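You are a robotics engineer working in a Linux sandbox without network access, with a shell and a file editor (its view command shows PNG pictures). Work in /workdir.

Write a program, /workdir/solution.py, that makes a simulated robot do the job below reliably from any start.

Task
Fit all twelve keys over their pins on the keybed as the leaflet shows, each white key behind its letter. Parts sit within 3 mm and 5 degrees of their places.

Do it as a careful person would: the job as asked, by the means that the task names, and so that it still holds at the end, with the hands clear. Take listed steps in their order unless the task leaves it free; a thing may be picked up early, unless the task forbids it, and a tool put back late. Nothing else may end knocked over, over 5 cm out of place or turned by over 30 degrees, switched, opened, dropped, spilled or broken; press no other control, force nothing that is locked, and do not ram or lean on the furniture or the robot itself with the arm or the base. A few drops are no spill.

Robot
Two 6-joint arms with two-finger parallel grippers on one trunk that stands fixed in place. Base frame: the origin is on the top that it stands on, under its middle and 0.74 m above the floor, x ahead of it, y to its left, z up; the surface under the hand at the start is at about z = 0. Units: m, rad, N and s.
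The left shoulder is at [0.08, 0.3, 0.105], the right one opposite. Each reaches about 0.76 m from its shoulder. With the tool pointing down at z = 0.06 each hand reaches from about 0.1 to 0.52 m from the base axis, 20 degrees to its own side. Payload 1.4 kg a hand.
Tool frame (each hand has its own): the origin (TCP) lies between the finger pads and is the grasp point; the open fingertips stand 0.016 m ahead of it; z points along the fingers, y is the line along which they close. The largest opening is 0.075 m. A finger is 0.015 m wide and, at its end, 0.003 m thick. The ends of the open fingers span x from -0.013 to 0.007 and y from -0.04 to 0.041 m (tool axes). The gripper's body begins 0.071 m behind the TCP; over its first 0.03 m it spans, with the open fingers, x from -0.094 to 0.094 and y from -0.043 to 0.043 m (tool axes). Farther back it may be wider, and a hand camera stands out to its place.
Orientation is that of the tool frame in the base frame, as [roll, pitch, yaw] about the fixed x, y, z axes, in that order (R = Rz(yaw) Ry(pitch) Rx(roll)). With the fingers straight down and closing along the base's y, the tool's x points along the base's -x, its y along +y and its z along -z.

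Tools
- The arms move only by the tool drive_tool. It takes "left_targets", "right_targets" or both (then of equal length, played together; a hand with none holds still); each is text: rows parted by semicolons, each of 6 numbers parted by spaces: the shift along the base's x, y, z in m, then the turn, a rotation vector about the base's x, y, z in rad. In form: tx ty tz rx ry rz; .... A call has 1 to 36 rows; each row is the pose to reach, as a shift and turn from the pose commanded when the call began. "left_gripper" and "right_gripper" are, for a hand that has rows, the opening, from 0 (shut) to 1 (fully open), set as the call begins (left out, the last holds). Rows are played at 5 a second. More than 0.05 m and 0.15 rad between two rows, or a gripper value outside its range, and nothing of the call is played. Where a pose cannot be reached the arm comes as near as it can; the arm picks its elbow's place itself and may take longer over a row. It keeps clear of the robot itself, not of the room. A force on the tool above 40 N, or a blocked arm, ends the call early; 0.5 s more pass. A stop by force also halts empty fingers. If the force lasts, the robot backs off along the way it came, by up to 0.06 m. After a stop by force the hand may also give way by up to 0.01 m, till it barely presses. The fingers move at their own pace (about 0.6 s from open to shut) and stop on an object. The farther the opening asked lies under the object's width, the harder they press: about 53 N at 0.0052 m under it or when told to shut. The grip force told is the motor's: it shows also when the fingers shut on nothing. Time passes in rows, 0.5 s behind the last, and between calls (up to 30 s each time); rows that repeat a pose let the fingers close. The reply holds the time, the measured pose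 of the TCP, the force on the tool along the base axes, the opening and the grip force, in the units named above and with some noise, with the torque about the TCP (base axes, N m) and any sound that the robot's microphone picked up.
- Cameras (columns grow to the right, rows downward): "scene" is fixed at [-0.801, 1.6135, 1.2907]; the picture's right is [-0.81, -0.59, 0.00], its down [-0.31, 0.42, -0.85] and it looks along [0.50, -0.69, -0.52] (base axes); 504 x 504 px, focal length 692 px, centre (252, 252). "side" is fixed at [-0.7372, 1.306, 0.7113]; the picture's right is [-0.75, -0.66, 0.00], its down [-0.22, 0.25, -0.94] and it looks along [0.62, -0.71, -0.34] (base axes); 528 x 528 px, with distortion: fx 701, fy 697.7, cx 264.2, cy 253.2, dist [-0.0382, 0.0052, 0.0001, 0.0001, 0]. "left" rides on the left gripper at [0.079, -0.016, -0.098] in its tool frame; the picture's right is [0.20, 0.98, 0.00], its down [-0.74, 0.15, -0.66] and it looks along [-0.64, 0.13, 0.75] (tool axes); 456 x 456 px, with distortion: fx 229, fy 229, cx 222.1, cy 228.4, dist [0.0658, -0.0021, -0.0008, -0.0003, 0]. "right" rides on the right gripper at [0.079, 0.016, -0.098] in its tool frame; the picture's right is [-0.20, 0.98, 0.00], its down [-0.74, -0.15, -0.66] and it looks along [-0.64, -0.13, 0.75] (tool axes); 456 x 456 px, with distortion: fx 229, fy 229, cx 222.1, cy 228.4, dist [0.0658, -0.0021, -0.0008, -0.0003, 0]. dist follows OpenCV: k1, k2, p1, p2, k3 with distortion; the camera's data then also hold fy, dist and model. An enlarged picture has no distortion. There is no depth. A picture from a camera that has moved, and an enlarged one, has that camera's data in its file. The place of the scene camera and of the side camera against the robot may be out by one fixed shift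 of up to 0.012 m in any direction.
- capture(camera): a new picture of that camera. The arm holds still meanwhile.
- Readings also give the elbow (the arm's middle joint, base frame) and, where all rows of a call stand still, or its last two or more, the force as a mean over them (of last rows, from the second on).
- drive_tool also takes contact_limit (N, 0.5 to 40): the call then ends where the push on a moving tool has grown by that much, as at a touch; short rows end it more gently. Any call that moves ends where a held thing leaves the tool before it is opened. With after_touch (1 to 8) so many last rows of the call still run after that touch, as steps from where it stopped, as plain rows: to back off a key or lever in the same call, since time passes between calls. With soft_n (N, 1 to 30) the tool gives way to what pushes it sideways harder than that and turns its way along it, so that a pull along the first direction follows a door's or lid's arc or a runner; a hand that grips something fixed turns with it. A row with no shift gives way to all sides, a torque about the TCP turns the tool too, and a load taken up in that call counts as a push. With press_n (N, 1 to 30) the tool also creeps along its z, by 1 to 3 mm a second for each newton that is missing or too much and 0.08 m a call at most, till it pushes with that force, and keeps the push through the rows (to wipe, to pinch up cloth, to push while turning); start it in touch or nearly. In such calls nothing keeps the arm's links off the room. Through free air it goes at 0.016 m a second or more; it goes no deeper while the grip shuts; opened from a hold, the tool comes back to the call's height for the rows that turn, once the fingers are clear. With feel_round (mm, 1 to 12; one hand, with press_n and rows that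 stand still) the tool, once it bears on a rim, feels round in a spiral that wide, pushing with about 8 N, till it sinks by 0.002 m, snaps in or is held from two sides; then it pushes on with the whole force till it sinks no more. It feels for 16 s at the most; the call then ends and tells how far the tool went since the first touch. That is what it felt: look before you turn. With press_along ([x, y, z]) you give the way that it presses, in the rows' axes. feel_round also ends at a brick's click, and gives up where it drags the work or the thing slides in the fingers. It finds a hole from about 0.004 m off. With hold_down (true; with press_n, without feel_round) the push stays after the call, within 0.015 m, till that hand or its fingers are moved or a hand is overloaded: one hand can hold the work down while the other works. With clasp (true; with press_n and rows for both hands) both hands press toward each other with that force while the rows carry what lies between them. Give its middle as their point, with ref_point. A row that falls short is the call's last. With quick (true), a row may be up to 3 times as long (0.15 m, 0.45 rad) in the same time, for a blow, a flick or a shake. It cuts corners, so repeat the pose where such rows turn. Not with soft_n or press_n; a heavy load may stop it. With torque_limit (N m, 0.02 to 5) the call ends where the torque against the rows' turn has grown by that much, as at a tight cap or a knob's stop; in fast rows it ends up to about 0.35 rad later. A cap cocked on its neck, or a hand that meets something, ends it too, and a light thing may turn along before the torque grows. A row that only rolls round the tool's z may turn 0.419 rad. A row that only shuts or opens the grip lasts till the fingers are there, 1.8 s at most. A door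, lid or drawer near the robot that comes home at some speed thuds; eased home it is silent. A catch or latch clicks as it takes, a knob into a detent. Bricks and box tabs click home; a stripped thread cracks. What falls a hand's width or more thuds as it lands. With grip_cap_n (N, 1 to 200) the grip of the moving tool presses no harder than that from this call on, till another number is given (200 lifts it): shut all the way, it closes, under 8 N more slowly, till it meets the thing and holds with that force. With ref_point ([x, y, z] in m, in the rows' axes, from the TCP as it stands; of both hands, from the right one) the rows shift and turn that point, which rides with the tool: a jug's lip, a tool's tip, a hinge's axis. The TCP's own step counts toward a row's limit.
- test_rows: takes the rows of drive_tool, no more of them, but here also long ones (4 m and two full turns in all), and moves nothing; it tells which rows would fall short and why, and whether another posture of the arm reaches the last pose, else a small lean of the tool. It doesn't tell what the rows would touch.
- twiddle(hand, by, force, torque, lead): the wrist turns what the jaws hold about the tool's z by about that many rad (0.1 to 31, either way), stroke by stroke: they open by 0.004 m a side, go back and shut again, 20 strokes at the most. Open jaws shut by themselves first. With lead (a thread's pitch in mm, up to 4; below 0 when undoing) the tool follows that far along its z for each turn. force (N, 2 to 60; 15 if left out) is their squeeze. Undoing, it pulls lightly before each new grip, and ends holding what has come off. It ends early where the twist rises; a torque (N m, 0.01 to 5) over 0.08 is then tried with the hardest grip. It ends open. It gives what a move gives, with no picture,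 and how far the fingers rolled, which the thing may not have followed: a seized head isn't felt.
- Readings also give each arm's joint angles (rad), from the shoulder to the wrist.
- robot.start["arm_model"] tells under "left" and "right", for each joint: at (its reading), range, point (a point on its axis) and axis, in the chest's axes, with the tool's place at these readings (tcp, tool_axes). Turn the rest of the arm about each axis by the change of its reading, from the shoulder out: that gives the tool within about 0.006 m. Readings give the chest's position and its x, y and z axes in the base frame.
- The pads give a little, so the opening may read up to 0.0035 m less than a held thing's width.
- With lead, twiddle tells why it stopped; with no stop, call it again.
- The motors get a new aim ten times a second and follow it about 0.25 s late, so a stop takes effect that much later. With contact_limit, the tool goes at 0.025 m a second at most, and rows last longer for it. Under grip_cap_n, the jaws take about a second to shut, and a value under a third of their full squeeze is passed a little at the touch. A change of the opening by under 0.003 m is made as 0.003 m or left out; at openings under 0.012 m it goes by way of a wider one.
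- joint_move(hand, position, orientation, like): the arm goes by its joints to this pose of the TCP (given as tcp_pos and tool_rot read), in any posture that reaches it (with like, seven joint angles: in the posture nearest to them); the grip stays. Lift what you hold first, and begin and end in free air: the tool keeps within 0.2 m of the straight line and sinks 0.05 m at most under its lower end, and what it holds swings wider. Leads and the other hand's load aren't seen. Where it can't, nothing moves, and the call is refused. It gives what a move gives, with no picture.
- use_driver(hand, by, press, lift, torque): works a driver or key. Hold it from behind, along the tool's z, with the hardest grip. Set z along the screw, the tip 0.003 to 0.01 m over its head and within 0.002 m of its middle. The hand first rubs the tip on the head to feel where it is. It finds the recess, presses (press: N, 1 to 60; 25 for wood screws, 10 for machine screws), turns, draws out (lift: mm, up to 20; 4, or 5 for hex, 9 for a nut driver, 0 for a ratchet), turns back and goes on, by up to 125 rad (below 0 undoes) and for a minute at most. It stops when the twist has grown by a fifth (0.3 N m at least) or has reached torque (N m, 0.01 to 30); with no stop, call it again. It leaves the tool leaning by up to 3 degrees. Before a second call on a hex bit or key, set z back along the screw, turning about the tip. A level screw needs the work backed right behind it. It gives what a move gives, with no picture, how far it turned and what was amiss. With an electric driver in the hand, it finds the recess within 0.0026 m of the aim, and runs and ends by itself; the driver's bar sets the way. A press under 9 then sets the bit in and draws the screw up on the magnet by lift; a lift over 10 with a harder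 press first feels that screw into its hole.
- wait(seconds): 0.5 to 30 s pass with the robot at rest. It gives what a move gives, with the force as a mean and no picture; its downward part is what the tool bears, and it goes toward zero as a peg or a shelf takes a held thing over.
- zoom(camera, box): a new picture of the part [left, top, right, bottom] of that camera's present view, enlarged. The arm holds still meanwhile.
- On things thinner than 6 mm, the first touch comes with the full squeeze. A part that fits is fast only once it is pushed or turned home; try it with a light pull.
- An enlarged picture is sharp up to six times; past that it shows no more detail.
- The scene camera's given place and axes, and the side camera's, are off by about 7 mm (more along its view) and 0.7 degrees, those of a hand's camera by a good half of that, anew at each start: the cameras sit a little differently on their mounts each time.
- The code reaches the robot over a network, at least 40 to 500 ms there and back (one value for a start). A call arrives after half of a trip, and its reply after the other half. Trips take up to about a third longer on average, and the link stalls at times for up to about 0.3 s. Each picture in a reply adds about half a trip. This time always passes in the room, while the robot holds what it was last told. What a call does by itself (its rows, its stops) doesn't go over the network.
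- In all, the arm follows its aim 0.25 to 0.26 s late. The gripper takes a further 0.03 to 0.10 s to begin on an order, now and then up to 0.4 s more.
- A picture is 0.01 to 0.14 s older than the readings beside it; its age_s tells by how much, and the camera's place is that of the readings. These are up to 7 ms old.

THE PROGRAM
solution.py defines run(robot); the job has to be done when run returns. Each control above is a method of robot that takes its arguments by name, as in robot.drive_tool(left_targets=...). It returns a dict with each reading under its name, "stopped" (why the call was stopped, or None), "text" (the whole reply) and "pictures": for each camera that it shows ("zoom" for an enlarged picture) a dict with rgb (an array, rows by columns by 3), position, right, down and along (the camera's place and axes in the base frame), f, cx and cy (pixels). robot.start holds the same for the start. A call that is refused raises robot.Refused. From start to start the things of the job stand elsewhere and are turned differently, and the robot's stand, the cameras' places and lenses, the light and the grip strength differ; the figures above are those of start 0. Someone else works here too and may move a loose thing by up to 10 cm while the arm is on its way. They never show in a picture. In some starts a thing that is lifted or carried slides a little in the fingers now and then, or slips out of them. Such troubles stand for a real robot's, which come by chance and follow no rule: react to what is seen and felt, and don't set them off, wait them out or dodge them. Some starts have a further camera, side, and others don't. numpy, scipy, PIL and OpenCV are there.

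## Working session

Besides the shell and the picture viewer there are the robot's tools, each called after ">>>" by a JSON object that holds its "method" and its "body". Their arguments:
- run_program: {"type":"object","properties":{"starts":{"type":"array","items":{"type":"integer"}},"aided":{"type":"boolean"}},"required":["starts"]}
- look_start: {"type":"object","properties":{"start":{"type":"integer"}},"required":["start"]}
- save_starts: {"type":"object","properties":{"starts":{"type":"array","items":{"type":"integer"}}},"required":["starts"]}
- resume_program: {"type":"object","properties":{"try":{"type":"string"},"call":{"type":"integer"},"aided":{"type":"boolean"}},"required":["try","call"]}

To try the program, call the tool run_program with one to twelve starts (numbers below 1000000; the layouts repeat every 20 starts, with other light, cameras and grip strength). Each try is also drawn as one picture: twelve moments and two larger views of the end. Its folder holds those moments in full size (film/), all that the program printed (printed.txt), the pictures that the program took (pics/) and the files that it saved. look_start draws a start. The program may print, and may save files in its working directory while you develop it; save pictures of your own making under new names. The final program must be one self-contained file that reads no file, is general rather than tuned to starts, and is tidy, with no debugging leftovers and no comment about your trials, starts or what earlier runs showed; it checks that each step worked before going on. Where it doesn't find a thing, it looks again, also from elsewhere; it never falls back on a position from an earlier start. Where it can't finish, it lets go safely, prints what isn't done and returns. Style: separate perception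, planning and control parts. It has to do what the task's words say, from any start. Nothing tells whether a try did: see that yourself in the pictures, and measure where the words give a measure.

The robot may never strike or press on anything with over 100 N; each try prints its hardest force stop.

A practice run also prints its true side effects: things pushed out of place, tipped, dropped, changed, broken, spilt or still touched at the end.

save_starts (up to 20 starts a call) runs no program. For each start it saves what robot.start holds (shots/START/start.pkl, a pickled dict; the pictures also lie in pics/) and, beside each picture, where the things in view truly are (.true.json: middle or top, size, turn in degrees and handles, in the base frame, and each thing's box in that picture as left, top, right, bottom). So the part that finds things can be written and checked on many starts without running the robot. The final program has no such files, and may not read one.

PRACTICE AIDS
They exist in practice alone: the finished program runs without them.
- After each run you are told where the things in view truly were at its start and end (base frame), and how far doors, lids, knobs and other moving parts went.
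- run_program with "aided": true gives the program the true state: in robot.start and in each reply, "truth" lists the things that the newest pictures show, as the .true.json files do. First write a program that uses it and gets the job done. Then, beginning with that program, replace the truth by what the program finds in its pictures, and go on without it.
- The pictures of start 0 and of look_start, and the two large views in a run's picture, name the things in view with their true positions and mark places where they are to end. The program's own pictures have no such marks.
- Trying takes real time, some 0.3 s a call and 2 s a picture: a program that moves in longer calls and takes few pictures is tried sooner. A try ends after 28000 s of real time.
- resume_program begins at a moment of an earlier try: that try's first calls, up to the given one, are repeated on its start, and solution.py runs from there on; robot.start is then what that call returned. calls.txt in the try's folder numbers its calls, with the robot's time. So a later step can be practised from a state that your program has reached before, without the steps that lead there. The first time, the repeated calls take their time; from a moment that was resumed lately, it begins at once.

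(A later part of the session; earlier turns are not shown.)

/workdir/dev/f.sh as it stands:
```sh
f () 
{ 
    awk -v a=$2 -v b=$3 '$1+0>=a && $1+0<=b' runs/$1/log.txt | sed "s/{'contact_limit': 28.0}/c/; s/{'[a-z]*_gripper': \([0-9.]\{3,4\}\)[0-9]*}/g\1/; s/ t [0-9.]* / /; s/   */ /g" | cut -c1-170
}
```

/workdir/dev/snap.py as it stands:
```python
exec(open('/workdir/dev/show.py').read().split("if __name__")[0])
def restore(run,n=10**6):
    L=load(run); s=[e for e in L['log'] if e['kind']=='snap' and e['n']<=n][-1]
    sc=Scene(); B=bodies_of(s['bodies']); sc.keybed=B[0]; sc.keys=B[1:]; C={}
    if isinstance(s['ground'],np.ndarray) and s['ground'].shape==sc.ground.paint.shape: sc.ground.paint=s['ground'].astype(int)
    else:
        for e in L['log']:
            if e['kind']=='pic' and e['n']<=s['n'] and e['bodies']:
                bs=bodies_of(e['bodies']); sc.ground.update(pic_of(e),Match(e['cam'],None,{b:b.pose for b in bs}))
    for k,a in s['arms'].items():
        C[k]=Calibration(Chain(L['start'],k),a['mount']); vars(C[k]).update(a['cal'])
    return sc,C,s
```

```bash
cd /workdir; sed -n 110,260p src/c_plan.py; cat src/d_control.py
```

```text
    count = 1 + int(max(np.linalg.norm(goal[:3, 3] - start[:3, 3]) / 20, turn / 0.08))
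    path = [pose(between(start, goal, share)[:3, 3], calibration.tool(ends[0] + share * (ends[1] - ends[0]))[:3, :3])
            for share in np.linspace(0, 1, count + 1)]
    lifts = [lift_needed(scene, tool, carried) for tool in path]
    return [raised(tool, max(lifts[max(0, index - 1):index + 2])) for index, tool in enumerate(path)]


def ease(calibration, tool):
    """The least distance of the joints from their ends at this pose of the tool."""
    return calibration.chain.margin(calibration.angles(tool))


def carrying_ease(scene, calibration, kind, frame, in_tool):
    """The same for holding a key at this pose, and above it."""
    tool = frame @ inverse(in_tool)
    below = ease(calibration, tool)
    if below < 0:
        return below
    return min(below, ease(calibration, raised(tool, lift_needed(scene, tool, (kind, in_tool)))))


def viewpoint(calibration, spot, swing=0.0, aside=0.0):
    """A pose within the arm's reach from which its camera looks down on a spot, turned by the swing.

    A spot that lies aside is seen past the fingers, with more of what lies beyond it.
    """
    outward = spot[:2] - calibration.chain.points[0, :2]
    yaw = np.clip(np.arctan2(outward[1], outward[0]) + swing, -1.7, 1.7)
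    view = flat(-0.4 * abs(aside), aside, 0, 110)
    for short, pitch in product(sorted(range(-100, 400, 20), key=lambda short: (short < 0, abs(short))), (6, 14, 22)):
        tool = flat(*spot[:2] - short * unit(outward), yaw) @ view @ pose(turn=(0, -pitch * DEG, 0)) @ POINTING_DOWN
        if ease(calibration, tool) > JOINT_RESERVE:
            return tool
    raise Setback("a place can't be looked at")


def room_at(scene, key, frames):
    """For each of these poses, how far a key's middle line would be from anything else on the board."""
    spines = np.array([apply(frame, key.shape.spine(16)) for frame in frames])
    return scene.ground.clearance(scene.resting(key), spines).min(1)


def stopovers(scene, key):
    """Poses in which a key can lie on the bare board round the keybed, the roomiest and straightest first."""
    rest = key.shape.rest(key.face)
    places = np.array(list(product(range(-170, 91, 10), range(-280, 281, 10), np.arange(-90, 91, 15) * DEG)))
    frames = [scene.keybed.pose @ flat(*place) @ rest for place in places]
    rooms = room_at(scene, key, frames)
    merits = np.minimum(rooms, STOPOVER_ROOM + 10) - np.abs(places[:, 2]) - np.abs(places[:, 1]) / 100
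    return [frames[index] for index in np.argsort(-merits) if rooms[index] > STOPOVER_ROOM]


def place_to_put_down(scene, calibration, key, in_tool):
    """A stopover that an arm can reach with the key that it holds."""
    for frame in stopovers(scene, key):
        if carrying_ease(scene, calibration, key.kind, frame, in_tool) > JOINT_RESERVE:
            return frame
    raise Setback("there is no free place to put the key down")


def sidestep(scene, seat):
    """How far to aim beside a white key's place, to keep off the neighbour that is already there."""
    whites = [key.seat for key in scene.keys if key.seat and BLACK not in (key.kind, seat.kind)]
    gaps = [seat.pose[1, 3] - other.pose[1, 3] for other in whites]
    return 0.4 * sum(np.sign(gap) for gap in gaps if abs(gap) < 25)


@dataclass
class Transfer:
    """One hand takes a key and brings it to its seat, to a stopover, or to where the other hand takes it over."""
    side: str
    grasp: Grasp
    goal: np.ndarray
    is_stopover: bool = False
    taker: "Transfer" = None


class Planner:
    """Finds the next transfer of a key on its way to a seat."""

    def __init__(self, scene, calibrations, key, seat):
        self.scene, self.calibrations, self.key, self.seat = scene, calibrations, key, seat

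    def ease(self, transfer, frame):
        return carrying_ease(self.scene, self.calibrations[transfer.side], self.key.kind, frame,
                             inverse(transfer.grasp.tool))

    def insertions(self):
        """The key is gripped as deep as lets it go well down its pins before the fingers meet its neighbours."""
        kind, place = self.key.kind, self.scene.place_of(self.seat)
        others = Scene()
        others.keybed, others.keys = self.scene.keybed, [key for key in self.scene.keys if key.seat]
        for station in STATIONS[kind]:
            level = Grasp(kind, 0, station, 0)
            depth = release_room(others, place @ level.tool, level.width + RELEASE_PLAY)
            if depth > -1:
                return [Transfer(side, Grasp(kind, 0, station, np.clip(depth + 1.5, 5, 10), pitch), place)
                        for pitch, side in product(PITCHES[:4], self.calibrations)]
        return []

    def handovers(self):
        """Each hand leans in from its own side, so that the second one gets the key by the next face toward its top."""
        kind, face, found = self.key.kind, self.key.face, []
        for (giver, taker), x, pitch in product(permutations(self.calibrations), (280, 340), PITCHES[:4]):
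            turn = 1 if giver == "left" else -1
            if face != -turn % 4:
                goal = pose((x, 0, 90)) @ rolled(face - turn / 2) @ pose(-self.key.shape.centre)
                taking = Transfer(taker, Grasp(kind, (face - turn) % 4, STATIONS[kind][0], 9, 8), goal)
                if self.ease(taking, goal) > JOINT_RESERVE:
                    found.append(Transfer(giver, Grasp(kind, face, STATIONS[kind][-1], 8, pitch), goal, taker=taking))
        return found

    def begun(self, transfer, start):
        """The transfer with its grasp fitted to the key at this pose, and how easy that is; None if it can't be."""
        value = self.ease(transfer, start)
        grasp = value > JOINT_RESERVE and with_room(self.scene, replace(self.key, pose=start), transfer.grasp)
        return (replace(transfer, grasp=grasp), value) if grasp else None

    def options(self, endings, start):
        """Those of the transfers that can begin at this pose, each with its ease there."""
        return [begun for transfer in endings if (begun := self.begun(transfer, start))]

    def detour(self, endings):
        """A transfer to a stopover from which one of the endings can begin.

        A key never comes to lie exactly where it should, so stopovers that are only just in reach come last.
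        """
        places = stopovers(self.scene, self.key)
        places = places[:60] + places[60::len(places) // 200 + 1]
        onward = cache(lambda index: max((value for _, value in self.options(endings, places[index])), default=0))
        for needed, bite, station, reverse, pitch, side in product(
                (2.5, 1), (10, 7, 5), STATIONS[self.key.kind], (False, True), PITCHES, self.calibrations):
            grasp = Grasp(self.key.kind, self.key.face, station, bite, pitch, reverse)
            if begun := self.begun(Transfer(side, grasp, None, is_stopover=True), self.key.pose):
                for index, place in enumerate(places):
                    if onward(index) > needed * JOINT_RESERVE and self.begun(begun[0], place):
                        return replace(begun[0], goal=place)
        raise Stuck("no hand can bring the key to its seat")

    def next_transfer(self):
        """The first transfer that is easy at both ends, else the easiest, else a detour."""
        endings = [transfer for transfer in (self.handovers() if self.key.face else self.insertions())
                   if self.ease(transfer, transfer.goal) > JOINT_RESERVE]
        merits = [(min(value, self.ease(transfer, transfer.goal), 2 * JOINT_RESERVE), transfer)
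                  for transfer, value in self.options(endings, self.key.pose)]
        return max(merits, key=lambda entry: entry[0])[1] if merits else self.detour(endings)

# ======================================================================================================================
# Control
# ======================================================================================================================

TOUCH = 28.0
EMPTY_GRIP = 6.0
HOVER = 23.0


class Arm:
    """An arm with its gripper and its camera. Poses of the tool are its true ones, as far as they are known."""

    def __init__(self, robot, side, scene):
        self.robot, self.side, self.scene, self.load = robot, side, scene, None
        self.chain = Chain(robot.start, side)
        self.read(robot.start)
        self.command = self.reading
        shot = robot.start["pictures"][side]
        self.nominal_mount = inverse(self.reading) @ self.camera_reading(shot)
        self.gain = Picture(shot).gain
        self.mount, self.mount_fit = find_mount(Picture(shot), self.opening, self.nominal_mount)
        self.calibration = Calibration(self.chain, self.mount)

    @staticmethod
    def camera_reading(shot):
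        return pose(np.array(shot["position"]) * 1000, nearest_rotation([shot["right"], shot["down"], shot["along"]]))

    @property
    def angles(self):
        return self.chain.solve(self.reading)

    @property
    def tool(self):
        return self.calibration.tool(self.angles)

    @property
    def carried(self):
        """The held key's kind and its pose in the tool's frame."""
        return self.load and (self.load.kind, self.mount @ self.load.pose)

    def tool_for(self, frame):
        """The pose of the tool that puts the held key at this one."""
        return frame @ inverse(self.carried[1])

    def order(self, control, **options):
        try:
            return control(**options)
        except self.robot.Refused as refusal:
            raise Setback(f"a call was refused ({refusal})") from refusal

    def read(self, reply):
        turn = Rotation.from_euler("xyz", reply[f"{self.side}_tool_rot"]).as_matrix()
        self.reading = pose(np.array(reply[f"{self.side}_tcp_pos"]) * 1000, turn)
        self.opening = reply[f"{self.side}_opening"] * 1000

    def capture(self):
        shot = self.order(self.robot.capture, camera=self.side)["pictures"][self.side]
        self.reading = self.camera_reading(shot) @ inverse(self.nominal_mount)
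        picture = Picture(shot, self.gain)
        self.gain = picture.gain
        return picture

    def look(self, focus=(), templates=()):
        picture = self.capture()
        picture.hide_gripper(self.mount, self.opening)
        return self.scene.update(picture, self.calibration, self.angles, self.load, focus, templates)

    def look_at_fingers(self):
        """Try for a better estimate of the camera's place on the tool."""
        mount, fit = find_mount(self.capture(), self.opening, self.nominal_mount)
        if fit > self.mount_fit:
            self.mount, self.mount_fit, self.calibration = mount, fit, Calibration(self.chain, mount)

    def play(self, readings, opening=None, **options):
        """Drive through poses given as the arm reads them, and return whether it got to the end unhindered."""
        rows = [difference(reading, self.command) / (1000, 1000, 1000, 1, 1, 1) for reading in readings]
        options[f"{self.side}_targets"] = "; ".join(" ".join(f"{value:.5f}" for value in row) for row in rows)
        if opening is not None:
            options[f"{self.side}_gripper"] = opening / FULL_OPENING
        reply = self.order(self.robot.drive_tool, **options)
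        self.read(reply)
        through = not reply["stopped"] and not any("out of reach" in name for name in reply)
        self.command = between(readings[-1], self.reading, 0.4) if through else self.reading
        if self.load and (self.opening < EMPTY_GRIP or "left the" in str(reply["stopped"])):
            self.scene.lose(self.unload())
            raise Setback("the key has slipped from the fingers")
        return through

    def follow(self, path, stride=30.0, opening=None, **options):
        """Move the tool through these poses, by at most the stride in a row."""
        readings = [self.command]
        for tool in path:
            start, goal = readings[-1], self.chain.forward(self.calibration.nearest_angles(tool))[0]
            step = difference(goal, start)
            count = 1 + int(max(np.linalg.norm(step[:3]) / stride, np.linalg.norm(step[3:]) / 0.13))
            readings += [between(start, goal, (row + 1) / count) for row in range(count)]
        readings = readings[1:] + readings[-1:]
        parts = [readings[first:first + 36] for first in range(0, len(readings) - 1, 35)]
        return all(self.play(part, opening, **options) for part in parts)

    def rise(self, height):
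        """Go straight up. An arm that has been pressing on something needs several calls to come free."""
        goal = raised(self.tool, height)
        for _ in range(6):
            self.follow([goal], 8.0)
            if self.tool[2, 3] > goal[2, 3] - 6:
                break

    def lower(self, goal, stride=4.0):
        """Move gently to a pose nearby, and stop at a touch."""
        return self.follow([goal], stride, contact_limit=TOUCH)

    def withdraw(self):
        """Take the empty hand back the way its fingers point, till it is clear."""
        self.follow([backed_off(self.scene, self.tool)], 8.0)

    def travel(self, goal, opening=None):
        """Go up clear of everything, and over to the goal or as near above it as is clear."""
        lift = lift_needed(self.scene, self.tool, self.carried)
        if lift > 3:
            self.rise(lift)
        path = route(self.scene, self.calibration, self.tool, goal, self.carried)[1:]
        if not self.follow(path, opening=None if self.load else opening):
            raise Setback(f"the {self.side} arm didn't get through")

    def park(self):
        """Go to a place in front of the arm's own shoulder, out of the other arm's way."""
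        place = pose(self.chain.points[0] * (1, 1.1, 0) + (250, 0, 125)) @ POINTING_DOWN
        if np.linalg.norm(self.tool[:3, 3] - place[:3, 3]) > 40:
            self.travel(place)

    def set_fingers(self, opening):
        self.play([self.command] * 4, opening)

    def unload(self):
        """Count the held key as loose from now on, at the place where the fingers have it."""
        key = self.load
        key.pose, key.slack, key.held, self.load = self.tool @ self.carried[1], ON_BOARD, False, None
        return key

    def release(self, play):
        key = self.unload()
        self.set_fingers(self.opening + play)
        return key

    def reach_round(self, key, grasp):
        """Bring the open fingers round a key by sight. At least one picture must show it clearly."""
        certainty = 0.85 if key.slack is ON_BOARD and not key.face else 0.65
        self.travel(backed_off(self.scene, key.pose @ grasp.tool), grasp.width + grasp.play)
        certain = False
        for attempt in range(7):
            before, seen = key.centre, self.look([key])
            certain |= seen.confirms(key, certainty)
            goal = key.pose @ grasp.tool
            miss = np.abs(to_twist(inverse(goal) @ self.tool))
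            arrived = (miss[:3] < (2.5, min(2.5, grasp.play / 5), 1.2 + 0.3 * attempt)).all()
            if key not in self.scene.keys or np.linalg.norm(key.centre - before) > 15:
                raise Setback("the key isn't where it was")
            if not seen.confirms(key, certainty - 0.25) or (arrived and not certain):
                self.scene.lose(key)
                raise Setback("the key doesn't look as expected")
            if miss[0] > 6 or miss[1] > grasp.play / 4 or np.linalg.norm(miss[3:]) > 3 * DEG:
                self.follow([backed_off(self.scene, self.tool), backed_off(self.scene, goal)], 8.0)
            elif arrived:
                return
            elif not self.lower(goal, 5.0):
                raise Setback("the fingers met something beside the key")
        raise Setback("the hand doesn't settle at the key")

    def grip(self, key, grasp):
        in_tool = grasp.squared(inverse(self.tool) @ key.pose)
        self.set_fingers(0)
        if not -4.5 < self.opening - grasp.width < 2.5:
            self.set_fingers(grasp.width + grasp.play)
            self.withdraw()
            self.scene.lose(key)
            raise Setback("the fingers didn't shut on the key")
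        key.pose, key.slack, key.held, self.load = inverse(self.mount) @ in_tool, IN_FINGERS, True, key

    def pick(self, key, grasp):
        self.reach_round(key, grasp)
        self.grip(key, grasp)
        self.rise(lift_needed(self.scene, self.tool, self.carried))
        self.sight_load()

    def watch_load(self):
        """Look at the held key in the open, where enough of it is seen to tell whether it has slid."""
        key, seen = self.load, self.look([self.load])
        if seen.confirms(key):
            if key.slack is IN_FINGERS or np.abs(hole_errors(key.kind, seen.poses[key], key.pose)).max() > 0.6:
                key.pose, key.slack = seen.poses[key], GRIPPED
        return seen

    def sight_load(self, in_the_open=True, landmark=None):
        """The held key's pose by a new picture, which must also show the landmark if one is given."""
        seen = self.watch_load() if in_the_open else self.look()
        if seen.denies(self.load) or (in_the_open and not seen.confirms(self.load)):
            raise Setback("the key isn't in the fingers as it was")
        if landmark and not seen.confirms(landmark):
            raise Setback("the keybed doesn't look as expected")
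        return seen.camera @ self.load.pose

    def lay_down(self, place):
        self.travel(self.tool_for(place))
        self.watch_load()
        if room_at(self.scene, self.load, [place])[0] < STOPOVER_ROOM / 2:
            raise Setback("the place for the key isn't free")
        self.lower(self.tool_for(raised(place, -1.5)))
        key = self.release(16)
        key.pose = key.flat_pose
        self.withdraw()
        if not self.look([key]).confirms(key, 0.8):
            self.scene.lose(key)

    def put_away(self):
        self.load.slack = IN_FINGERS
        self.lay_down(place_to_put_down(self.scene, self.calibration, self.load, self.carried[1]))

    def align(self, place, height, frame):
        """Bring the held key by sight from where it was last seen to this height over a place; tell where it gets."""
        goal = raised(place, height)
        for turn in range(5):
            errors = hole_errors(self.load.kind, frame, goal)
            near = (np.abs(errors) < np.array([1.1, 0.8, 2.2]) + 0.1 * turn).all()
            if near or (turn > 1 and errors[:, 2].max() < -3):
                break
            tool = self.tool_for(goal)
            self.follow([raised(tool, 4)] * int(errors[:, 2].mean() > -3) + [tool], 3.0, contact_limit=TOUCH)
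            frame = self.sight_load(height >= HOVER, self.scene.keybed)
        return frame

    def insert(self, seat):
        """Lower the held key till both pins are in it, and let it go."""
        place, keybed = self.scene.place_of(seat), self.scene.keybed
        self.travel(self.tool_for(place))
        for shift in (0, 0, 1.5, -1.5):
            aim = place @ pose((shift, sidestep(self.scene, seat), 0))
            frame = self.align(aim, HOVER, self.sight_load(True, keybed))
            if height_over(seat.kind, frame, place) > HOVER + 7:
                raise Setback("something is in the way of the key")
            frame = self.align(aim, PIN_LENGTH + 3, frame)
            if height_over(seat.kind, frame, place) < PIN_LENGTH + 7:
                seated = self.tool_for(aim)
                clear = max(0.0, -release_room(self.scene, seated, self.opening + RELEASE_PLAY))
                self.lower(raised(seated, clear - 2), 2.5)
                frame = self.sight_load(False, keybed)
            if height_over(seat.kind, frame, place) < PIN_LENGTH - 2:
                self.scene.fit(self.release(RELEASE_PLAY), seat)
                return self.rise(lift_needed(self.scene, self.tool))
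            self.rise(HOVER + 8 - height_over(seat.kind, frame, place))
            self.load.slack = IN_FINGERS
        raise Setback("the key doesn't go over its pins")

    def press(self, key):
        """Push a key down its pins with the shut fingertips."""
        tool = key.pose @ Grasp(key.kind, 0, STATIONS[key.kind][0], 3, PITCHES[0]).tool
        self.travel(tool, 0)
        self.look()
        self.lower(tool, 2.5)
        self.rise(lift_needed(self.scene, self.tool))

    def hand_over(self, goal, taker, grasp):
        """Hold the key at the goal for the other arm to take it."""
        self.travel(self.tool_for(goal))
        offered = Body(self.load.kind, self.sight_load(), OFFERED, face=grasp.face)
        self.scene.keys.append(offered)
        try:
            taker.reach_round(offered, grasp)
            taker.grip(offered, grasp)
        except Setback:
            taker.withdraw()
            self.scene.drop(offered)
            raise
        self.scene.drop(self.release(20))
        self.follow([self.tool @ pose((0, 0, -45))], 8.0)
        self.park()
        taker.sight_load()
```

```bash
cd /workdir; grep -l "find the keybed" runs/*/log.txt; grep -h "PRINT" runs/0{16,18,19,20,21,22,23,24}_*/log.txt | sed 's/^ *[0-9]* PRINT //; s/Key [A-G]\( sharp\)\?: //; s/(.*//' | sort | uniq -c | sort -nr | head -40; export OMP_NUM_THREADS=1; python dev/t35.py $(ls runs | grep ^024_) | cut -c1-250
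```

```text
runs/021_start221/log.txt
    251 no hand can bring the key to its seat.
    192 the key has slipped from the fingers.
    116 a place is out of reach.
     85 DROP black 
     42 All twelve keys are fitted.
     40 the left camera doesn't find the keybed.
     28 the key doesn't go over its pins.
     26 slid black 
     24 DROP F 
     23 the key doesn't look as expected.
     22 DROP D 
     16 the hand doesn't settle at the key.
     16 DROP B 
     16 DROP A 
     13 the fingers didn't shut on the key.
     12 the key isn't where it was.
     12 gripped black 
     12 DROP G 
     11 DROP E 
     11 DROP C 
      8 gripped D 
      7 slid D 
      5 the right arm didn't get through.
      5 gripped E 
      4 slid E 
      4 gripped B 
      3 the left arm didn't get through.
      3 slid A 
      3 Not done: the keys A sharp aren't fitted.
      2 the place for the key isn't free.
      2 the key isn't in the fingers as it was.
      2 slid G 
      2 slid F 
      2 gripped G 
      2 gripped F 
      2 Not done: the keys C, D, E, F, G, A, B, C sharp, D sharp, F sharp, G sharp, A sharp aren't fitted.
      2 CRASH Setback
      1 slid C 
      1 gripped A 
      1 a call was refused 
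start301 Fmax 15 verify 0 press 0 gone 1 search 1 stopovers 3 stops 0
start312 Fmax 15 verify 2 press 0 gone 1 search 1 stopovers 1 stops 0
start313 Fmax 16 verify 1 press 0 gone 0 search 0 stopovers 1 stops 0
start314 Fmax 10 verify 0 press 0 gone 0 search 0 stopovers 2 stops 0
start315 Fmax 16 verify 0 press 0 gone 2 search 2 stopovers 2 stops 0
start316 Fmax 13 verify 0 press 0 gone 1 search 1 stopovers 3 stops 0
start317 Fmax 16 verify 2 press 0 gone 0 search 0 stopovers 1 stops 0
start318 Fmax 16 verify 0 press 0 gone 0 search 0 stopovers 3 stops 0
start319 Fmax 13 verify 1 press 0 gone 0 search 0 stopovers 1 stops 0
start320 Fmax 16 verify 2 press 0 gone 1 search 1 stopovers 6 stops 0
start321 Fmax 14 verify 0 press 0 gone 0 search 0 stopovers 3 stops 0
start340 Fmax 13 verify 0 press 0 gone 1 search 0 stopovers 0 stops 0
least best ease {'C': np.float64(0.63), 'D': np.float64(0.59), 'E': np.float64(0.56), 'F': np.float64(0.53), 'G': np.float64(0.51), 'A': np.float64(0.46), 'B': np.float64(0.43), 'C sharp': np.float64(0.55), 'D sharp': np.float64(0.46), 'F sharp': np.
looks per approach [(1, 1), (2, 49), (3, 89), (4, 17), (5, 2)]
tries per insertion [(1, 129), (2, 1), (4, 2)]
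looks per insertion [(4, 34), (5, 42), (6, 31), (7, 15), (8, 5), (9, 1), (10, 1), (11, 1), (17, 1), (23, 1)]
```

```bash
cd /workdir; for r in 024_start301 024_start320; do echo $r; grep -E "FILL|PLAN|PRINT|SEARCH|VERIFY|GONE|INSPECT" runs/$r/log.txt | cut -c1-170; done; grep -c INSERT runs/024_*/log.txt
```

```text
024_start301
  34 FILL  C
  34 PLAN 0.4s left face 0 station 66 bite 7.7 pitch 8  play 20  
  45 PRINT slid C (-0.2 0.3 -1.7 -0.1 -0.1 -2.2)
  84 FILL  D
  84 PLAN 8.4s right face 0 station 66 bite 10.0 pitch 8 rev play 20 stopover 
 103 PLAN 0.2s left face 0 station 66 bite 10.0 pitch 8  play 20  
 126 FILL  E
 126 PLAN 0.2s left face 0 station 66 bite 10.0 pitch 8  play 20  
 128   look l 4.5s (-0.5 -2.1 0.8 -0.6 -0.1 -0.3) ke:34/0.25 E:212/0.99 GONE ['A']   
 144 SEARCH  A <itertools.product object at 0x7fc845a76400>
 146 FILL  F
 146 PLAN 0.2s right face 0 station 66 bite 5.0 pitch 20  play 20  
 173 FILL  G
 173 PLAN 0.1s left face 0 station 66 bite 10.0 pitch 8  play 20  
 201 FILL  A
 201 PLAN 0.5s left face 0 station 66 bite 10.0 pitch 8  play 20  
 229 FILL  B
 229 PLAN 0.4s right face 0 station 66 bite 7.7 pitch 14  play 20  
 252 INSPECT 
 258 FILL  C sharp
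 258 PLAN 0.2s left face 0 station 45 bite 10.0 pitch 8  play 20  
 287 FILL  D sharp
 287 PLAN 0.4s left face 0 station 45 bite 10.0 pitch 8  play 20  
 315 FILL  F sharp
 315 PLAN 6.4s right face 0 station 45 bite 10.0 pitch 8  play 20 stopover 
 334 PLAN 0.2s left face 0 station 45 bite 10.0 pitch 8  play 20  
 360 FILL  G sharp
 360 PLAN 0.1s right face 0 station 45 bite 10.0 pitch 20  play 20  
 385 FILL  A sharp
 385 PLAN 1.7s right face 0 station 45 bite 10.0 pitch 26  play 20 stopover 
 402 PLAN 0.1s right face 0 station 45 bite 10.0 pitch 20  play 20  
 465 INSPECT 
 472 PRINT All twelve keys are fitted.
024_start320
  34 FILL  C
  34 PLAN 0.3s left face 0 station 66 bite 7.7 pitch 8  play 20  
  60 FILL  D
  60 PLAN 9.2s right face 0 station 66 bite 10.0 pitch 14  play 20 stopover 
  64   look r 3.8s (-0.9 -1.3 0.9 -0.4 -0.6 0.0) ke:45/0.75 GONE ['D']   
  64 PRINT Key D: the key isn't where it was.
  64 SEARCH  D <itertools.product object at 0x7fda5df20b40>
  68 PLAN 5.9s right face 0 station 66 bite 10.0 pitch 8  play 20 stopover 
  80 PRINT slid D (0.2 -0.4 -3.3 0.2 0.1 -1.9)
  84 PLAN 0.2s left face 0 station 66 bite 10.0 pitch 8  play 20  
 111 FILL  E
 111 PLAN 0.1s left face 0 station 66 bite 10.0 pitch 2  play 20  
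 132 FILL  F
 132 PLAN 8.3s right face 0 station 66 bite 10.0 pitch 14  play 20 stopover 
 151 PLAN 0.3s left face 0 station 66 bite 5.0 pitch 2  play 20  
 175 FILL  G
 175 PLAN 0.1s left face 0 station 66 bite 10.0 pitch 2  play 20  
 193 FILL  A
 193 PLAN 0.7s left face 0 station 66 bite 10.0 pitch 8  play 20  
 214 FILL  B
 214 PLAN 0.1s right face 0 station 66 bite 7.7 pitch 20  play 20  
 237 INSPECT 
 243 VERIFY  E(382 145 32)
 246 FILL  C sharp
 246 PLAN 0.2s left face 0 station 45 bite 10.0 pitch 8  play 20  
 265 FILL  D sharp
 265 PLAN 0.3s left face 0 station 45 bite 10.0 pitch 8  play 20  
 287 VERIFY  black(406 154 38)
 290 FILL  F sharp
 290 PLAN 7.2s right face 0 station 45 bite 10.0 pitch 8  play 20 stopover 
 305 PLAN 0.4s left face 0 station 45 bite 10.0 pitch 8  play 20  
 330 FILL  G sharp
 330 PLAN 2.0s right face 0 station 45 bite 10.0 pitch 8  play 20 stopover 
 348 PLAN 0.1s left face 0 station 45 bite 10.0 pitch 8  play 20  
 375 FILL  A sharp
 375 PLAN 1.8s right face 0 station 45 bite 10.0 pitch 26  play 20 stopover 
 392 PLAN 0.1s left face 0 station 45 bite 10.0 pitch 14  play 20  
 414 INSPECT 
 420 PRINT All twelve keys are fitted.
runs/024_start301/log.txt:12
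runs/024_start312/log.txt:12
runs/024_start313/log.txt:12
runs/024_start314/log.txt:12
runs/024_start315/log.txt:12
runs/024_start316/log.txt:12
runs/024_start317/log.txt:12
runs/024_start318/log.txt:12
runs/024_start319/log.txt:12
runs/024_start320/log.txt:12
runs/024_start321/log.txt:12
runs/024_start340/log.txt:0
```

```bash
cd /workdir; source dev/f.sh; f 024_start301 40 84 | cut -c1-200; echo ......; f 024_start301 402 465 | cut -c1-200
```

```text
 40 drive l 4 (0.0 0.0 0.0 0.0 0.0 0.0) g0.0 F (1 -0 2) op 11.2 
 41 drive l 7 (-0.8 -0.2 42.2 -0.0 0.0 -0.1) F (0 1 -1) op 11.2 
 42 look l 1.8s (-0.6 -0.5 -0.5 -0.0 -0.3 0.0) *C:78/0.98 hand (-73.5 -5.3 -19.3 -0.1 8.3 0.1)
 42 INSERT left C
 43 drive l 2 (-2.0 -0.4 2.4 -0.0 0.1 -0.0) F (-0 1 -1) op 11.2 
 44 drive l 27 (-10.7 -194.5 3.8 -9.6 1.6 89.9) F (0 2 0) op 11.2 
 45 look l 1.7s (0.3 0.1 -1.5 0.5 -0.0 0.1) ke:203/0.97 *C:78/0.98 hand (-73.8 -4.9 -20.8 -0.2 8.5 -0.1)
 45 PRINT slid C (-0.2 0.3 -1.7 -0.1 -0.1 -2.2)
 45 at (0.0 1.4 23.2) (0.0 0.5 22.4)
 45 ALIGN left (315 112 22) 23.0 (315 113 45)
 46 drive l 5 (-0.0 -1.0 1.5 -0.4 -0.2 0.2) c F (2 -0 0) op 11.2 
 47 look l 1.6s (-0.2 -0.3 -0.6 0.1 -0.0 0.0) ke:201/0.98 *C:78/0.98 hand (-73.9 -4.9 -20.8 -0.2 8.5 -0.1)
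 47 at (-0.1 -0.5 22.5) (-0.1 -0.1 22.0)
 47 ALIGN left (315 112 22) 13.7 (315 111 45)
 48 drive l 4 (0.2 0.6 -8.7 -0.1 -0.1 -0.1) c F (1 -0 0) op 11.2 
 49 look l 1.4s (0.4 0.2 -0.0 0.2 0.0 0.0) ke:195/0.98 *C:78/0.98 hand (-73.9 -4.9 -20.8 -0.2 8.5 -0.1)
 49 at (0.6 -0.4 14.4) (0.7 -0.5 14.5)
 50 drive l 8 (-0.2 0.2 -16.3 -0.1 0.0 -0.0) c F (1 -1 7) op 11.2 
 51 look l 1.9s (-0.3 -0.3 0.8 0.1 -0.0 -0.0) ke:226/0.98 *C:78/0.98 hand (-73.9 -4.9 -20.7 -0.2 8.5 -0.1)
 51 at (1.8 -0.8 10.4) (1.8 -1.2 12.4)
 52 drive l 5 (0.5 0.0 26.1 0.0 -0.5 0.0) F (4 -2 1) op 11.2 
 53 drive l 2 (0.6 -0.0 2.7 -0.1 -0.2 0.0) F (-1 1 -2) op 11.2 
 54 look l 1.5s (-0.0 -0.1 -1.1 0.1 0.1 0.1) ke:205/0.97 *C:79/0.98 hand (-73.9 -4.9 -19.9 -0.2 9.2 -0.0)
 54 at (-0.1 0.1 23.7) (-0.1 -0.2 22.8)
 54 ALIGN left (315 112 22) 23.0 (315 112 46)
 54 ALIGN left (315 112 22) 13.7 (315 112 46)
 55 drive l 6 (-0.6 0.5 -12.9 -0.1 -0.0 0.1) c F (1 -0 0) op 11.2 
 56 look l 1.6s (0.2 -0.2 0.1 0.1 0.0 -0.0) ke:196/0.98 *C:79/0.98 hand (-73.9 -4.9 -19.9 -0.2 9.2 -0.1)
 56 at (0.9 -0.2 14.1) (0.9 -0.5 14.0)
 57 drive l 8 (-0.3 0.1 -16.2 0.0 0.1 0.1) c F (4 -2 8) op 11.2 
 58 look l 1.7s (-0.1 0.1 0.9 0.2 0.0 -0.0) ke:231/0.88 *C:78/0.98 hand (-74.0 -4.9 -19.8 -0.2 9.2 -0.1)
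 58 at (1.8 -0.7 10.6) (1.8 -1.1 12.1)
 59 drive l 5 (0.4 -0.1 26.6 -0.1 -0.4 -0.1) F (-1 1 -1) op 11.2 
 60 drive l 2 (0.4 -0.3 2.8 -0.1 -0.2 0.0) F (-1 1 -1) op 11.2 
 61 look l 1.7s (0.1 -0.2 -0.7 0.1 0.0 0.0) ke:205/0.98 *C:79/0.99 hand (-74.0 -4.9 -19.2 -0.2 9.7 -0.1)
 61 at (0.6 0.1 24.7) (0.6 -0.2 24.2)
 61 ALIGN left (317 112 22) 23.0 (316 112 47)
 61 ALIGN left (317 112 22) 13.7 (316 112 47)
 62 drive l 6 (0.7 0.5 -13.6 0.1 0.0 0.1) c F (0 1 0) op 11.2 
 63 look l 1.4s (0.1 0.4 0.0 0.1 0.0 -0.1) ke:196/0.96 *C:78/0.99 hand (-73.9 -4.9 -19.2 -0.2 9.7 -0.1)
 63 at (1.7 -0.3 14.6) (1.7 -0.7 15.0)
 64 drive l 8 (0.2 0.0 -16.6 0.1 0.1 0.1) c F (2 -0 8) op 11.2 
 65 look l 2.3s (0.3 0.2 0.7 0.1 -0.0 -0.1) ke:222/0.98 *C:78/0.97 hand (-74.0 -4.9 -19.1 -0.2 9.7 -0.1)
 65 at (2.5 -0.8 10.6) (2.5 -1.2 12.3)
 66 drive l 5 (-0.0 -0.2 26.5 -0.2 -0.5 -0.1) F (7 -2 2) op 11.2 
 67 drive l 2 (-0.1 0.2 2.8 -0.0 -0.2 -0.1) F (2 -1 -0) op 11.2 
 68 drive l 2 (0.2 0.0 2.5 -0.0 -0.2 -0.1) F (1 -0 -2) op 11.2 
 69 look l 1.4s (0.2 -0.1 -1.3 0.1 0.1 0.1) ke:204/0.98 *C:78/0.99 hand (-74.0 -4.9 -18.6 -0.2 10.2 -0.1)
 69 at (0.6 -0.4 24.0) (0.6 -0.2 22.9)
 69 ALIGN left (314 112 22) 23.0 (316 111 46)
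 70 drive l 5 (-3.2 0.4 -3.7 0.2 -0.1 0.0) c F (3 -1 2) op 11.2 
 71 look l 1.4s (0.4 0.4 0.5 0.2 0.1 -0.0) ke:205/0.99 *C:78/0.98 hand (-74.0 -4.9 -18.6 -0.2 10.2 -0.1)
 71 at (-0.9 1.5 23.4) (-0.9 1.4 23.5)
 72 drive l 5 (-0.3 -0.7 -0.3 -0.1 0.0 -0.1) c F (0 0 -1) op 11.2 
 73 look l 1.7s (-0.2 -0.4 0.1 0.1 -0.0 -0.0) ke:210/0.97 *C:80/0.99 hand (-74.0 -4.9 -18.6 -0.2 10.2 -0.1)
 73 at (-1.4 0.2 22.6) (-1.3 -0.1 22.8)
 73 ALIGN left (314 112 22) 13.7 (314 112 45)
 74 drive l 5 (0.4 0.3 -9.1 -0.1 0.0 0.1) c F (-1 0 0) op 11.2 
 75 look l 1.7s (-0.2 0.4 -0.1 0.0 -0.1 -0.1) ke:199/0.96 *C:79/0.99 hand (-74.0 -4.9 -18.5 -0.2 10.2 -0.1)
 75 at (0.5 -0.7 18.6) (0.5 -1.0 19.9)
 76 drive l 2 (-0.6 0.5 -2.5 -0.0 0.3 0.0) c F (0 -0 1) op 11.2 
 77 look l 1.5s (0.0 -0.5 0.0 0.1 0.0 -0.1) ke:202/0.99 *C:80/0.99 hand (-74.0 -4.9 -18.5 -0.2 10.2 -0.1)
 77 at (-0.4 -0.3 15.3) (-0.4 -0.7 16.1)
 78 drive l 5 (-0.0 0.6 -0.7 -0.0 0.2 0.1) c F (-0 -1 0) op 11.2 
 79 look l 1.6s (0.2 0.0 -0.1 0.1 -0.0 -0.0) ke:202/0.99 *C:79/0.99 hand (-74.0 -4.9 -18.5 -0.2 10.2 -0.1)
 79 at (-1.2 0.6 12.7) (-1.2 0.0 13.4)
 80 drive l 8 (0.1 0.0 -15.4 -0.1 0.2 0.1) c F (0 0 2) op 11.2 
 81 look l 1.9s (0.3 0.1 0.6 0.2 0.1 -0.0) ke:159/0.95 *C:78/0.99 hand (-73.9 -4.9 -18.5 -0.1 10.2 -0.0)
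 81 at (-0.6 0.8 -0.1) (-0.6 0.6 0.5)
 81 RELEASE left 8.0
 82 drive l 4 (0.0 0.0 0.0 0.0 0.0 0.0) g0.25 F (-2 -1 0) op 19.1 
 83 drive l 3 (-0.1 0.1 15.7 -0.1 -0.1 -0.0) F (3 -0 1) op 19.1 
 84 look l 1.6s (-0.0 -0.4 -0.6 0.1 0.1 -0.1) ke:319/0.99 C:118/0.96 
 84 holes off C (-0.55 0.56 0.04) (-0.55 0.53 0.07) 118/96% 
 84 FILL D
 84 PLAN 8.4s right face 0 station 66 bite 10.0 pitch 8 rev play 20 stopover 
......
 402 look r 2.0s (-1.5 -0.0 -0.1 0.0 -0.0 0.3) ke:333/0.81 bl:32/0.48 bl:27/0.55 bl:25/0.61 bl:105/0.99 
 402 PLAN 0.1s right face 0 station 45 bite 10.0 pitch 20 play 20 
 402 PICK right black(231 41 16) 
 402 REACH_ROUND right black(231 41 16) 
 403 drive r 2 (-1.1 -0.8 1.9 -0.4 0.2 0.1) F (-3 -4 -2) op 26.1 
 404 drive r 2 (2.7 5.9 2.8 -6.0 1.7 0.3) {'right_gripper': np.float64(0.416)} F (-1 -3 -2) op 31.1 
 405 look r 1.8s (-0.1 -0.1 0.7 -0.2 0.2 -0.1) ke:337/0.92 bl:113/0.99 
 406 drive r 6 (-0.4 7.0 -22.0 -0.1 -0.1 0.2) c F (0 -0 1) op 31.1 
 407 look r 1.4s (-0.3 -0.6 -0.1 -0.0 0.2 0.1) ke:220/0.91 bl:110/0.97 
 408 drive r 2 (-0.7 -0.8 -1.5 -0.3 0.1 0.1) c F (0 0 1) op 31.1 
 409 look r 1.5s (0.1 -0.2 -0.0 -0.0 0.2 0.1) ke:181/0.93 bl:110/0.99 
 410 drive r 4 (0.0 0.0 0.0 0.0 0.0 0.0) g0.0 F (-0 -2 0) op 10.1 
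 411 drive r 7 (0.3 0.1 41.7 -0.1 -0.2 -0.0) F (-0 0 -2) op 10.1 
 412 drive r 2 (0.4 0.9 2.6 0.3 -0.2 -0.0) F (0 -0 -1) op 10.1 
 413 look r 1.9s (-0.9 1.4 0.2 -0.3 0.0 0.1) ke:459/0.94 *bl:61/0.98 hand (-55.0 0.1 -20.3 0.0 20.5 -0.0)
 413 INSERT right A sharp
 414 drive r 2 (-1.1 -0.5 2.4 -0.4 0.3 0.1) F (-1 -2 -1) op 10.1 
 415 drive r 18 (181.1 -44.4 20.9 -0.6 -2.9 -75.7) F (-2 -3 -2) op 10.1 
 416 look r 2.1s (-1.1 1.7 1.4 0.2 -0.2 0.5) ke:714/0.97 *bl:54/0.98 hand (-55.2 0.0 -20.3 -0.0 20.5 0.0)
 416 at (-2.8 3.6 46.6) (-2.8 5.1 47.1)
 416 ALIGN right (365 -21 22) 23.0 (363 -17 69)
 417 drive r 9 (1.4 -3.6 -22.0 -0.1 0.3 -0.6) c F (-6 -6 -3) op 10.1 
 418 look r 1.6s (-0.2 0.3 -0.4 -0.1 -0.1 0.0) ke:686/0.90 *bl:53/0.98 hand (-55.1 -0.0 -20.3 0.0 20.5 -0.0)
 418 at (-0.6 1.2 21.4) (-0.6 1.3 21.4)
 419 drive r 5 (0.2 -0.3 0.6 0.3 0.1 -0.0) c F (1 1 1) op 10.1 
 420 look r 1.6s (-0.1 0.2 -0.2 -0.0 -0.0 0.1) ke:732/0.93 *bl:55/0.98 hand (-55.1 -0.0 -20.3 0.0 20.4 -0.0)
 420 at (0.4 2.1 24.1) (0.4 2.1 24.5)
 421 drive r 5 (-0.2 -0.9 -0.8 0.2 0.2 0.0) c F (-3 -2 -2) op 10.1 
 422 look r 1.6s (-0.3 0.1 0.0 0.1 0.1 -0.0) ke:630/0.93 bl:40/0.67 *bl:55/0.98 hand (-55.1 -0.1 -20.3 0.0 20.5 -0.0)
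 422 at (0.3 0.1 20.5) (0.3 0.1 20.5)
 422 ALIGN right (365 -21 22) 13.7 (366 -20 43)
 423 drive r 4 (-0.2 -0.1 -8.4 0.2 0.0 0.1) c F (0 2 0) op 10.1 
 424 look r 1.6s (0.4 -0.6 0.0 0.1 0.2 0.1) ke:597/0.81 E:46/0.64 bl:38/0.57 G:52/0.68 D:29/0.41 *bl:45/0.90 hand (-55.0 -0.1 -20.3 -0.0 20.4 -0.1)
 424 at (-0.4 -0.9 11.4) (-0.4 -1.0 11.1)
 425 drive r 5 (-0.1 0.5 1.1 0.2 -0.2 0.0) c F (2 3 0) op 10.1 
 426 look r 1.6s (-0.1 -0.1 0.2 0.1 0.1 0.1) ke:609/0.81 E:48/0.64 bl:39/0.54 D:31/0.50 *bl:42/0.94 hand (-55.0 -0.1 -20.3 0.0 20.5 -0.0)
 426 at (-0.2 0.1 12.4) (-0.2 0.1 12.1)
 427 drive r 8 (-0.0 -0.1 -15.0 0.0 -0.1 0.0) c F (1 1 4) op 10.1 
 428 look r 1.6s (0.1 -0.2 0.8 0.1 0.1 -0.0) ke:609/0.78 E:47/0.64 bl:40/0.48 G:51/0.68 D:31/0.41 *bl:35/0.97 hand (-55.0 -0.0 -20.2 0.1 20.5 -0.0)
 428 at (1.2 0.7 11.6) (1.2 0.8 12.2)
 429 drive r 5 (0.7 0.8 26.8 0.4 -0.2 0.1) F (-3 -2 -2) op 10.1 
 430 look r 1.7s (0.2 0.1 -0.3 -0.0 -0.1 -0.0) ke:634/0.95 *bl:55/0.98 hand (-55.4 -0.1 -19.6 -0.0 20.7 0.1)
 430 at (0.7 0.5 28.0) (0.7 0.9 28.4)
 430 ALIGN right (365 -21 22) 23.0 (366 -20 50)
 431 drive r 4 (-0.9 -0.2 -6.9 -0.6 0.3 -0.1) c F (-9 -8 -5) op 10.1 
 432 look r 1.5s (-0.4 0.4 0.5 0.1 0.0 0.2) ke:621/0.92 bl:41/0.65 *bl:54/0.98 hand (-55.4 -0.1 -19.6 -0.1 20.7 0.1)
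 432 at (0.2 0.5 22.3) (0.2 0.3 22.2)
 432 ALIGN right (365 -21 22) 13.7 (366 -20 44)
 433 drive r 4 (0.1 -0.5 -8.7 -0.1 -0.0 0.1) c F (0 1 -0) op 10.1 
 434 look r 1.7s (0.4 -0.6 -0.0 0.1 0.1 0.1) ke:617/0.86 E:49/0.69 bl:39/0.50 *bl:38/0.90 hand (-55.3 -0.0 -19.6 -0.0 20.8 0.1)
 434 at (0.7 0.9 14.4) (0.7 0.7 14.2)
 435 drive r 8 (-0.5 -0.0 -15.9 -0.2 -0.2 0.0) c F (2 3 7) op 10.1 
 436 look r 1.7s (0.2 -0.3 0.6 0.1 0.1 -0.1) ke:612/0.81 E:48/0.64 bl:40/0.52 D:31/0.41 F:31/0.57 *bl:28/0.93 hand (-55.4 -0.1 -19.6 -0.0 20.7 0.1)
 436 at (1.1 1.3 12.0) (1.1 1.4 12.7)
 437 drive r 5 (0.5 0.4 26.4 0.6 -0.3 0.0) F (-2 -2 -1) op 10.1 
 438 look r 1.9s (0.0 -0.1 -0.8 -0.0 -0.2 -0.1) ke:629/0.95 bl:39/0.66 *bl:57/0.98 hand (-55.4 -0.1 -19.5 -0.1 20.8 0.2)
 438 at (-0.1 0.2 24.1) (-0.1 0.3 24.4)
 438 ALIGN right (367 -21 22) 23.0 (365 -20 46)
 439 drive r 4 (1.0 -0.2 -4.5 -0.8 0.4 -0.0) c F (1 0 0) op 10.1 
 440 look r 1.6s (0.4 -0.3 0.1 0.1 0.0 0.0) ke:626/0.93 bl:40/0.59 *bl:58/0.98 hand (-55.4 -0.1 -19.4 -0.1 20.8 0.2)
 440 at (1.5 -0.3 20.5) (1.5 -0.3 20.7)
 441 drive r 5 (-0.1 0.4 0.9 0.0 0.1 0.1) c F (-1 -1 0) op 10.1 
 442 look r 1.6s (-0.5 0.3 -0.0 0.1 -0.0 0.1) ke:632/0.95 *bl:58/0.98 hand (-55.4 -0.1 -19.5 -0.1 20.8 0.2)
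 442 at (1.7 -0.1 21.6) (1.7 -0.2 21.6)
 442 ALIGN right (367 -21 22) 13.7 (367 -21 44)
 443 drive r 4 (0.1 -0.1 -8.8 0.1 0.0 -0.0) c F (-5 -5 -1) op 10.1 
 444 look r 1.8s (0.9 -0.8 0.6 0.1 0.2 -0.0) ke:602/0.79 E:48/0.64 bl:38/0.48 D:28/0.41 F:31/0.63 *bl:45/0.94 hand (-55.4 -0.1 -19.4 -0.1 20.8 0.2)
 444 at (0.1 -1.5 11.7) (0.1 -1.4 11.0)
 445 drive r 5 (0.3 0.7 0.9 0.2 -0.3 -0.0) c F (2 3 3) op 10.1 
 446 look r 1.6s (-0.0 0.1 -0.2 0.1 0.1 0.2) ke:607/0.77 E:49/0.64 bl:38/0.48 G:53/0.62 D:29/0.41 *bl:40/0.98 hand (-55.4 -0.1 -19.4 -0.1 20.8 0.2)
 446 at (1.8 0.2 12.2) (1.8 0.3 12.0)
 447 drive r 7 (-0.1 -0.5 -15.0 -0.0 -0.1 0.0) c F (1 1 6) op 10.1 
 448 look r 1.6s (0.1 -0.4 0.6 0.1 0.1 0.1) ke:608/0.79 E:48/0.64 bl:41/0.46 D:30/0.35 F:30/0.66 *bl:42/0.98 hand (-55.4 -0.1 -19.4 -0.1 20.8 0.2)
 448 at (2.0 0.4 12.1) (2.0 0.5 13.1)
 449 drive r 5 (0.2 0.1 26.2 0.5 -0.4 0.0) F (-5 -3 -2) op 10.1 
 450 drive r 2 (-0.1 0.5 2.6 0.2 -0.2 -0.0) F (-1 -0 -0) op 10.1 
 451 drive r 2 (-0.5 0.1 2.7 0.1 -0.1 0.0) F (-1 -1 -0) op 10.1 
 452 look r 1.6s (-0.2 0.4 -0.6 -0.1 -0.1 0.1) ke:618/0.92 bl:41/0.65 *bl:58/0.98 hand (-55.5 -0.0 -19.2 -0.0 20.8 0.3)
 452 at (1.8 -0.2 24.0) (1.8 0.2 24.7)
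 452 ALIGN right (364 -21 22) 23.0 (367 -21 46)
 453 drive r 4 (-2.7 -0.2 -4.3 -0.6 0.7 -0.2) c F (-3 -3 -1) op 10.1 
 454 look r 1.6s (0.5 -0.3 0.3 0.0 -0.0 -0.1) ke:622/0.94 bl:37/0.68 *bl:58/0.98 hand (-55.5 -0.0 -19.2 -0.0 20.8 0.3)
 454 at (0.3 -0.9 23.3) (0.3 -1.0 23.6)
 455 drive r 5 (-1.4 1.0 -0.4 -0.1 0.1 0.1) c F (-9 -10 -5) op 10.1 
 456 look r 1.6s (-0.4 -0.1 0.3 0.0 0.0 0.2) ke:619/0.93 *bl:58/0.98 hand (-55.5 0.0 -19.2 -0.0 20.8 0.3)
 456 at (-1.7 -1.0 24.6) (-1.7 -1.1 24.6)
 457 drive r 5 (-0.2 0.8 -0.6 0.0 0.0 0.1) c F (1 1 1) op 10.1 
 458 look r 1.5s (-0.2 -0.0 -0.1 0.1 0.1 0.1) ke:647/0.97 *bl:52/0.98 hand (-55.5 -0.1 -19.2 -0.0 20.8 0.3)
 458 at (-1.4 1.3 26.3) (-1.4 1.3 26.5)
 458 ALIGN right (364 -21 22) 13.7 (364 -19 48)
 459 drive r 5 (0.1 -0.5 -10.6 -0.0 0.1 0.0) c F (0 1 -0) op 10.1 
 460 look r 1.3s (0.4 -0.4 0.8 0.1 0.3 0.1) ke:610/0.78 E:51/0.64 bl:40/0.48 G:55/0.68 D:31/0.41 F:32/0.63 *bl:28/0.89 hand (-55.5 -0.1 -19.2 -0.0 20.8 0.3)
 460 at (-2.2 0.7 12.4) (-2.2 0.7 11.8)
 461 drive r 7 (0.1 -0.3 -14.9 0.0 -0.2 -0.0) c F (0 -0 1) op 10.1 
 462 look r 1.8s (0.1 -0.4 0.6 0.1 0.2 0.1) ke:540/0.93 bl:62/0.53 *bl:21/0.95 hand (-55.5 -0.0 -19.3 -0.0 20.9 0.3)
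 462 at (-1.9 0.1 1.4) (-1.9 0.2 1.3)
 462 RELEASE right 8.0
 463 drive r 4 (0.0 0.0 0.0 0.0 0.0 0.0) g0.24 F (0 -0 1) op 18.2 
 464 drive r 4 (0.5 0.7 20.8 0.1 -0.2 0.0) F (-2 -3 -2) op 18.2 
 465 look r 1.5s (-0.1 0.1 -0.1 0.0 -0.1 0.1) ke:666/0.90 bl:41/0.98 
 465 holes off A# (-0.12 -0.09 -0.07) (-0.12 -0.08 -0.11) 41/97% 
 465 INSPECT 
 465 GO_AND_SEE left (393 42 18) -0.5
```

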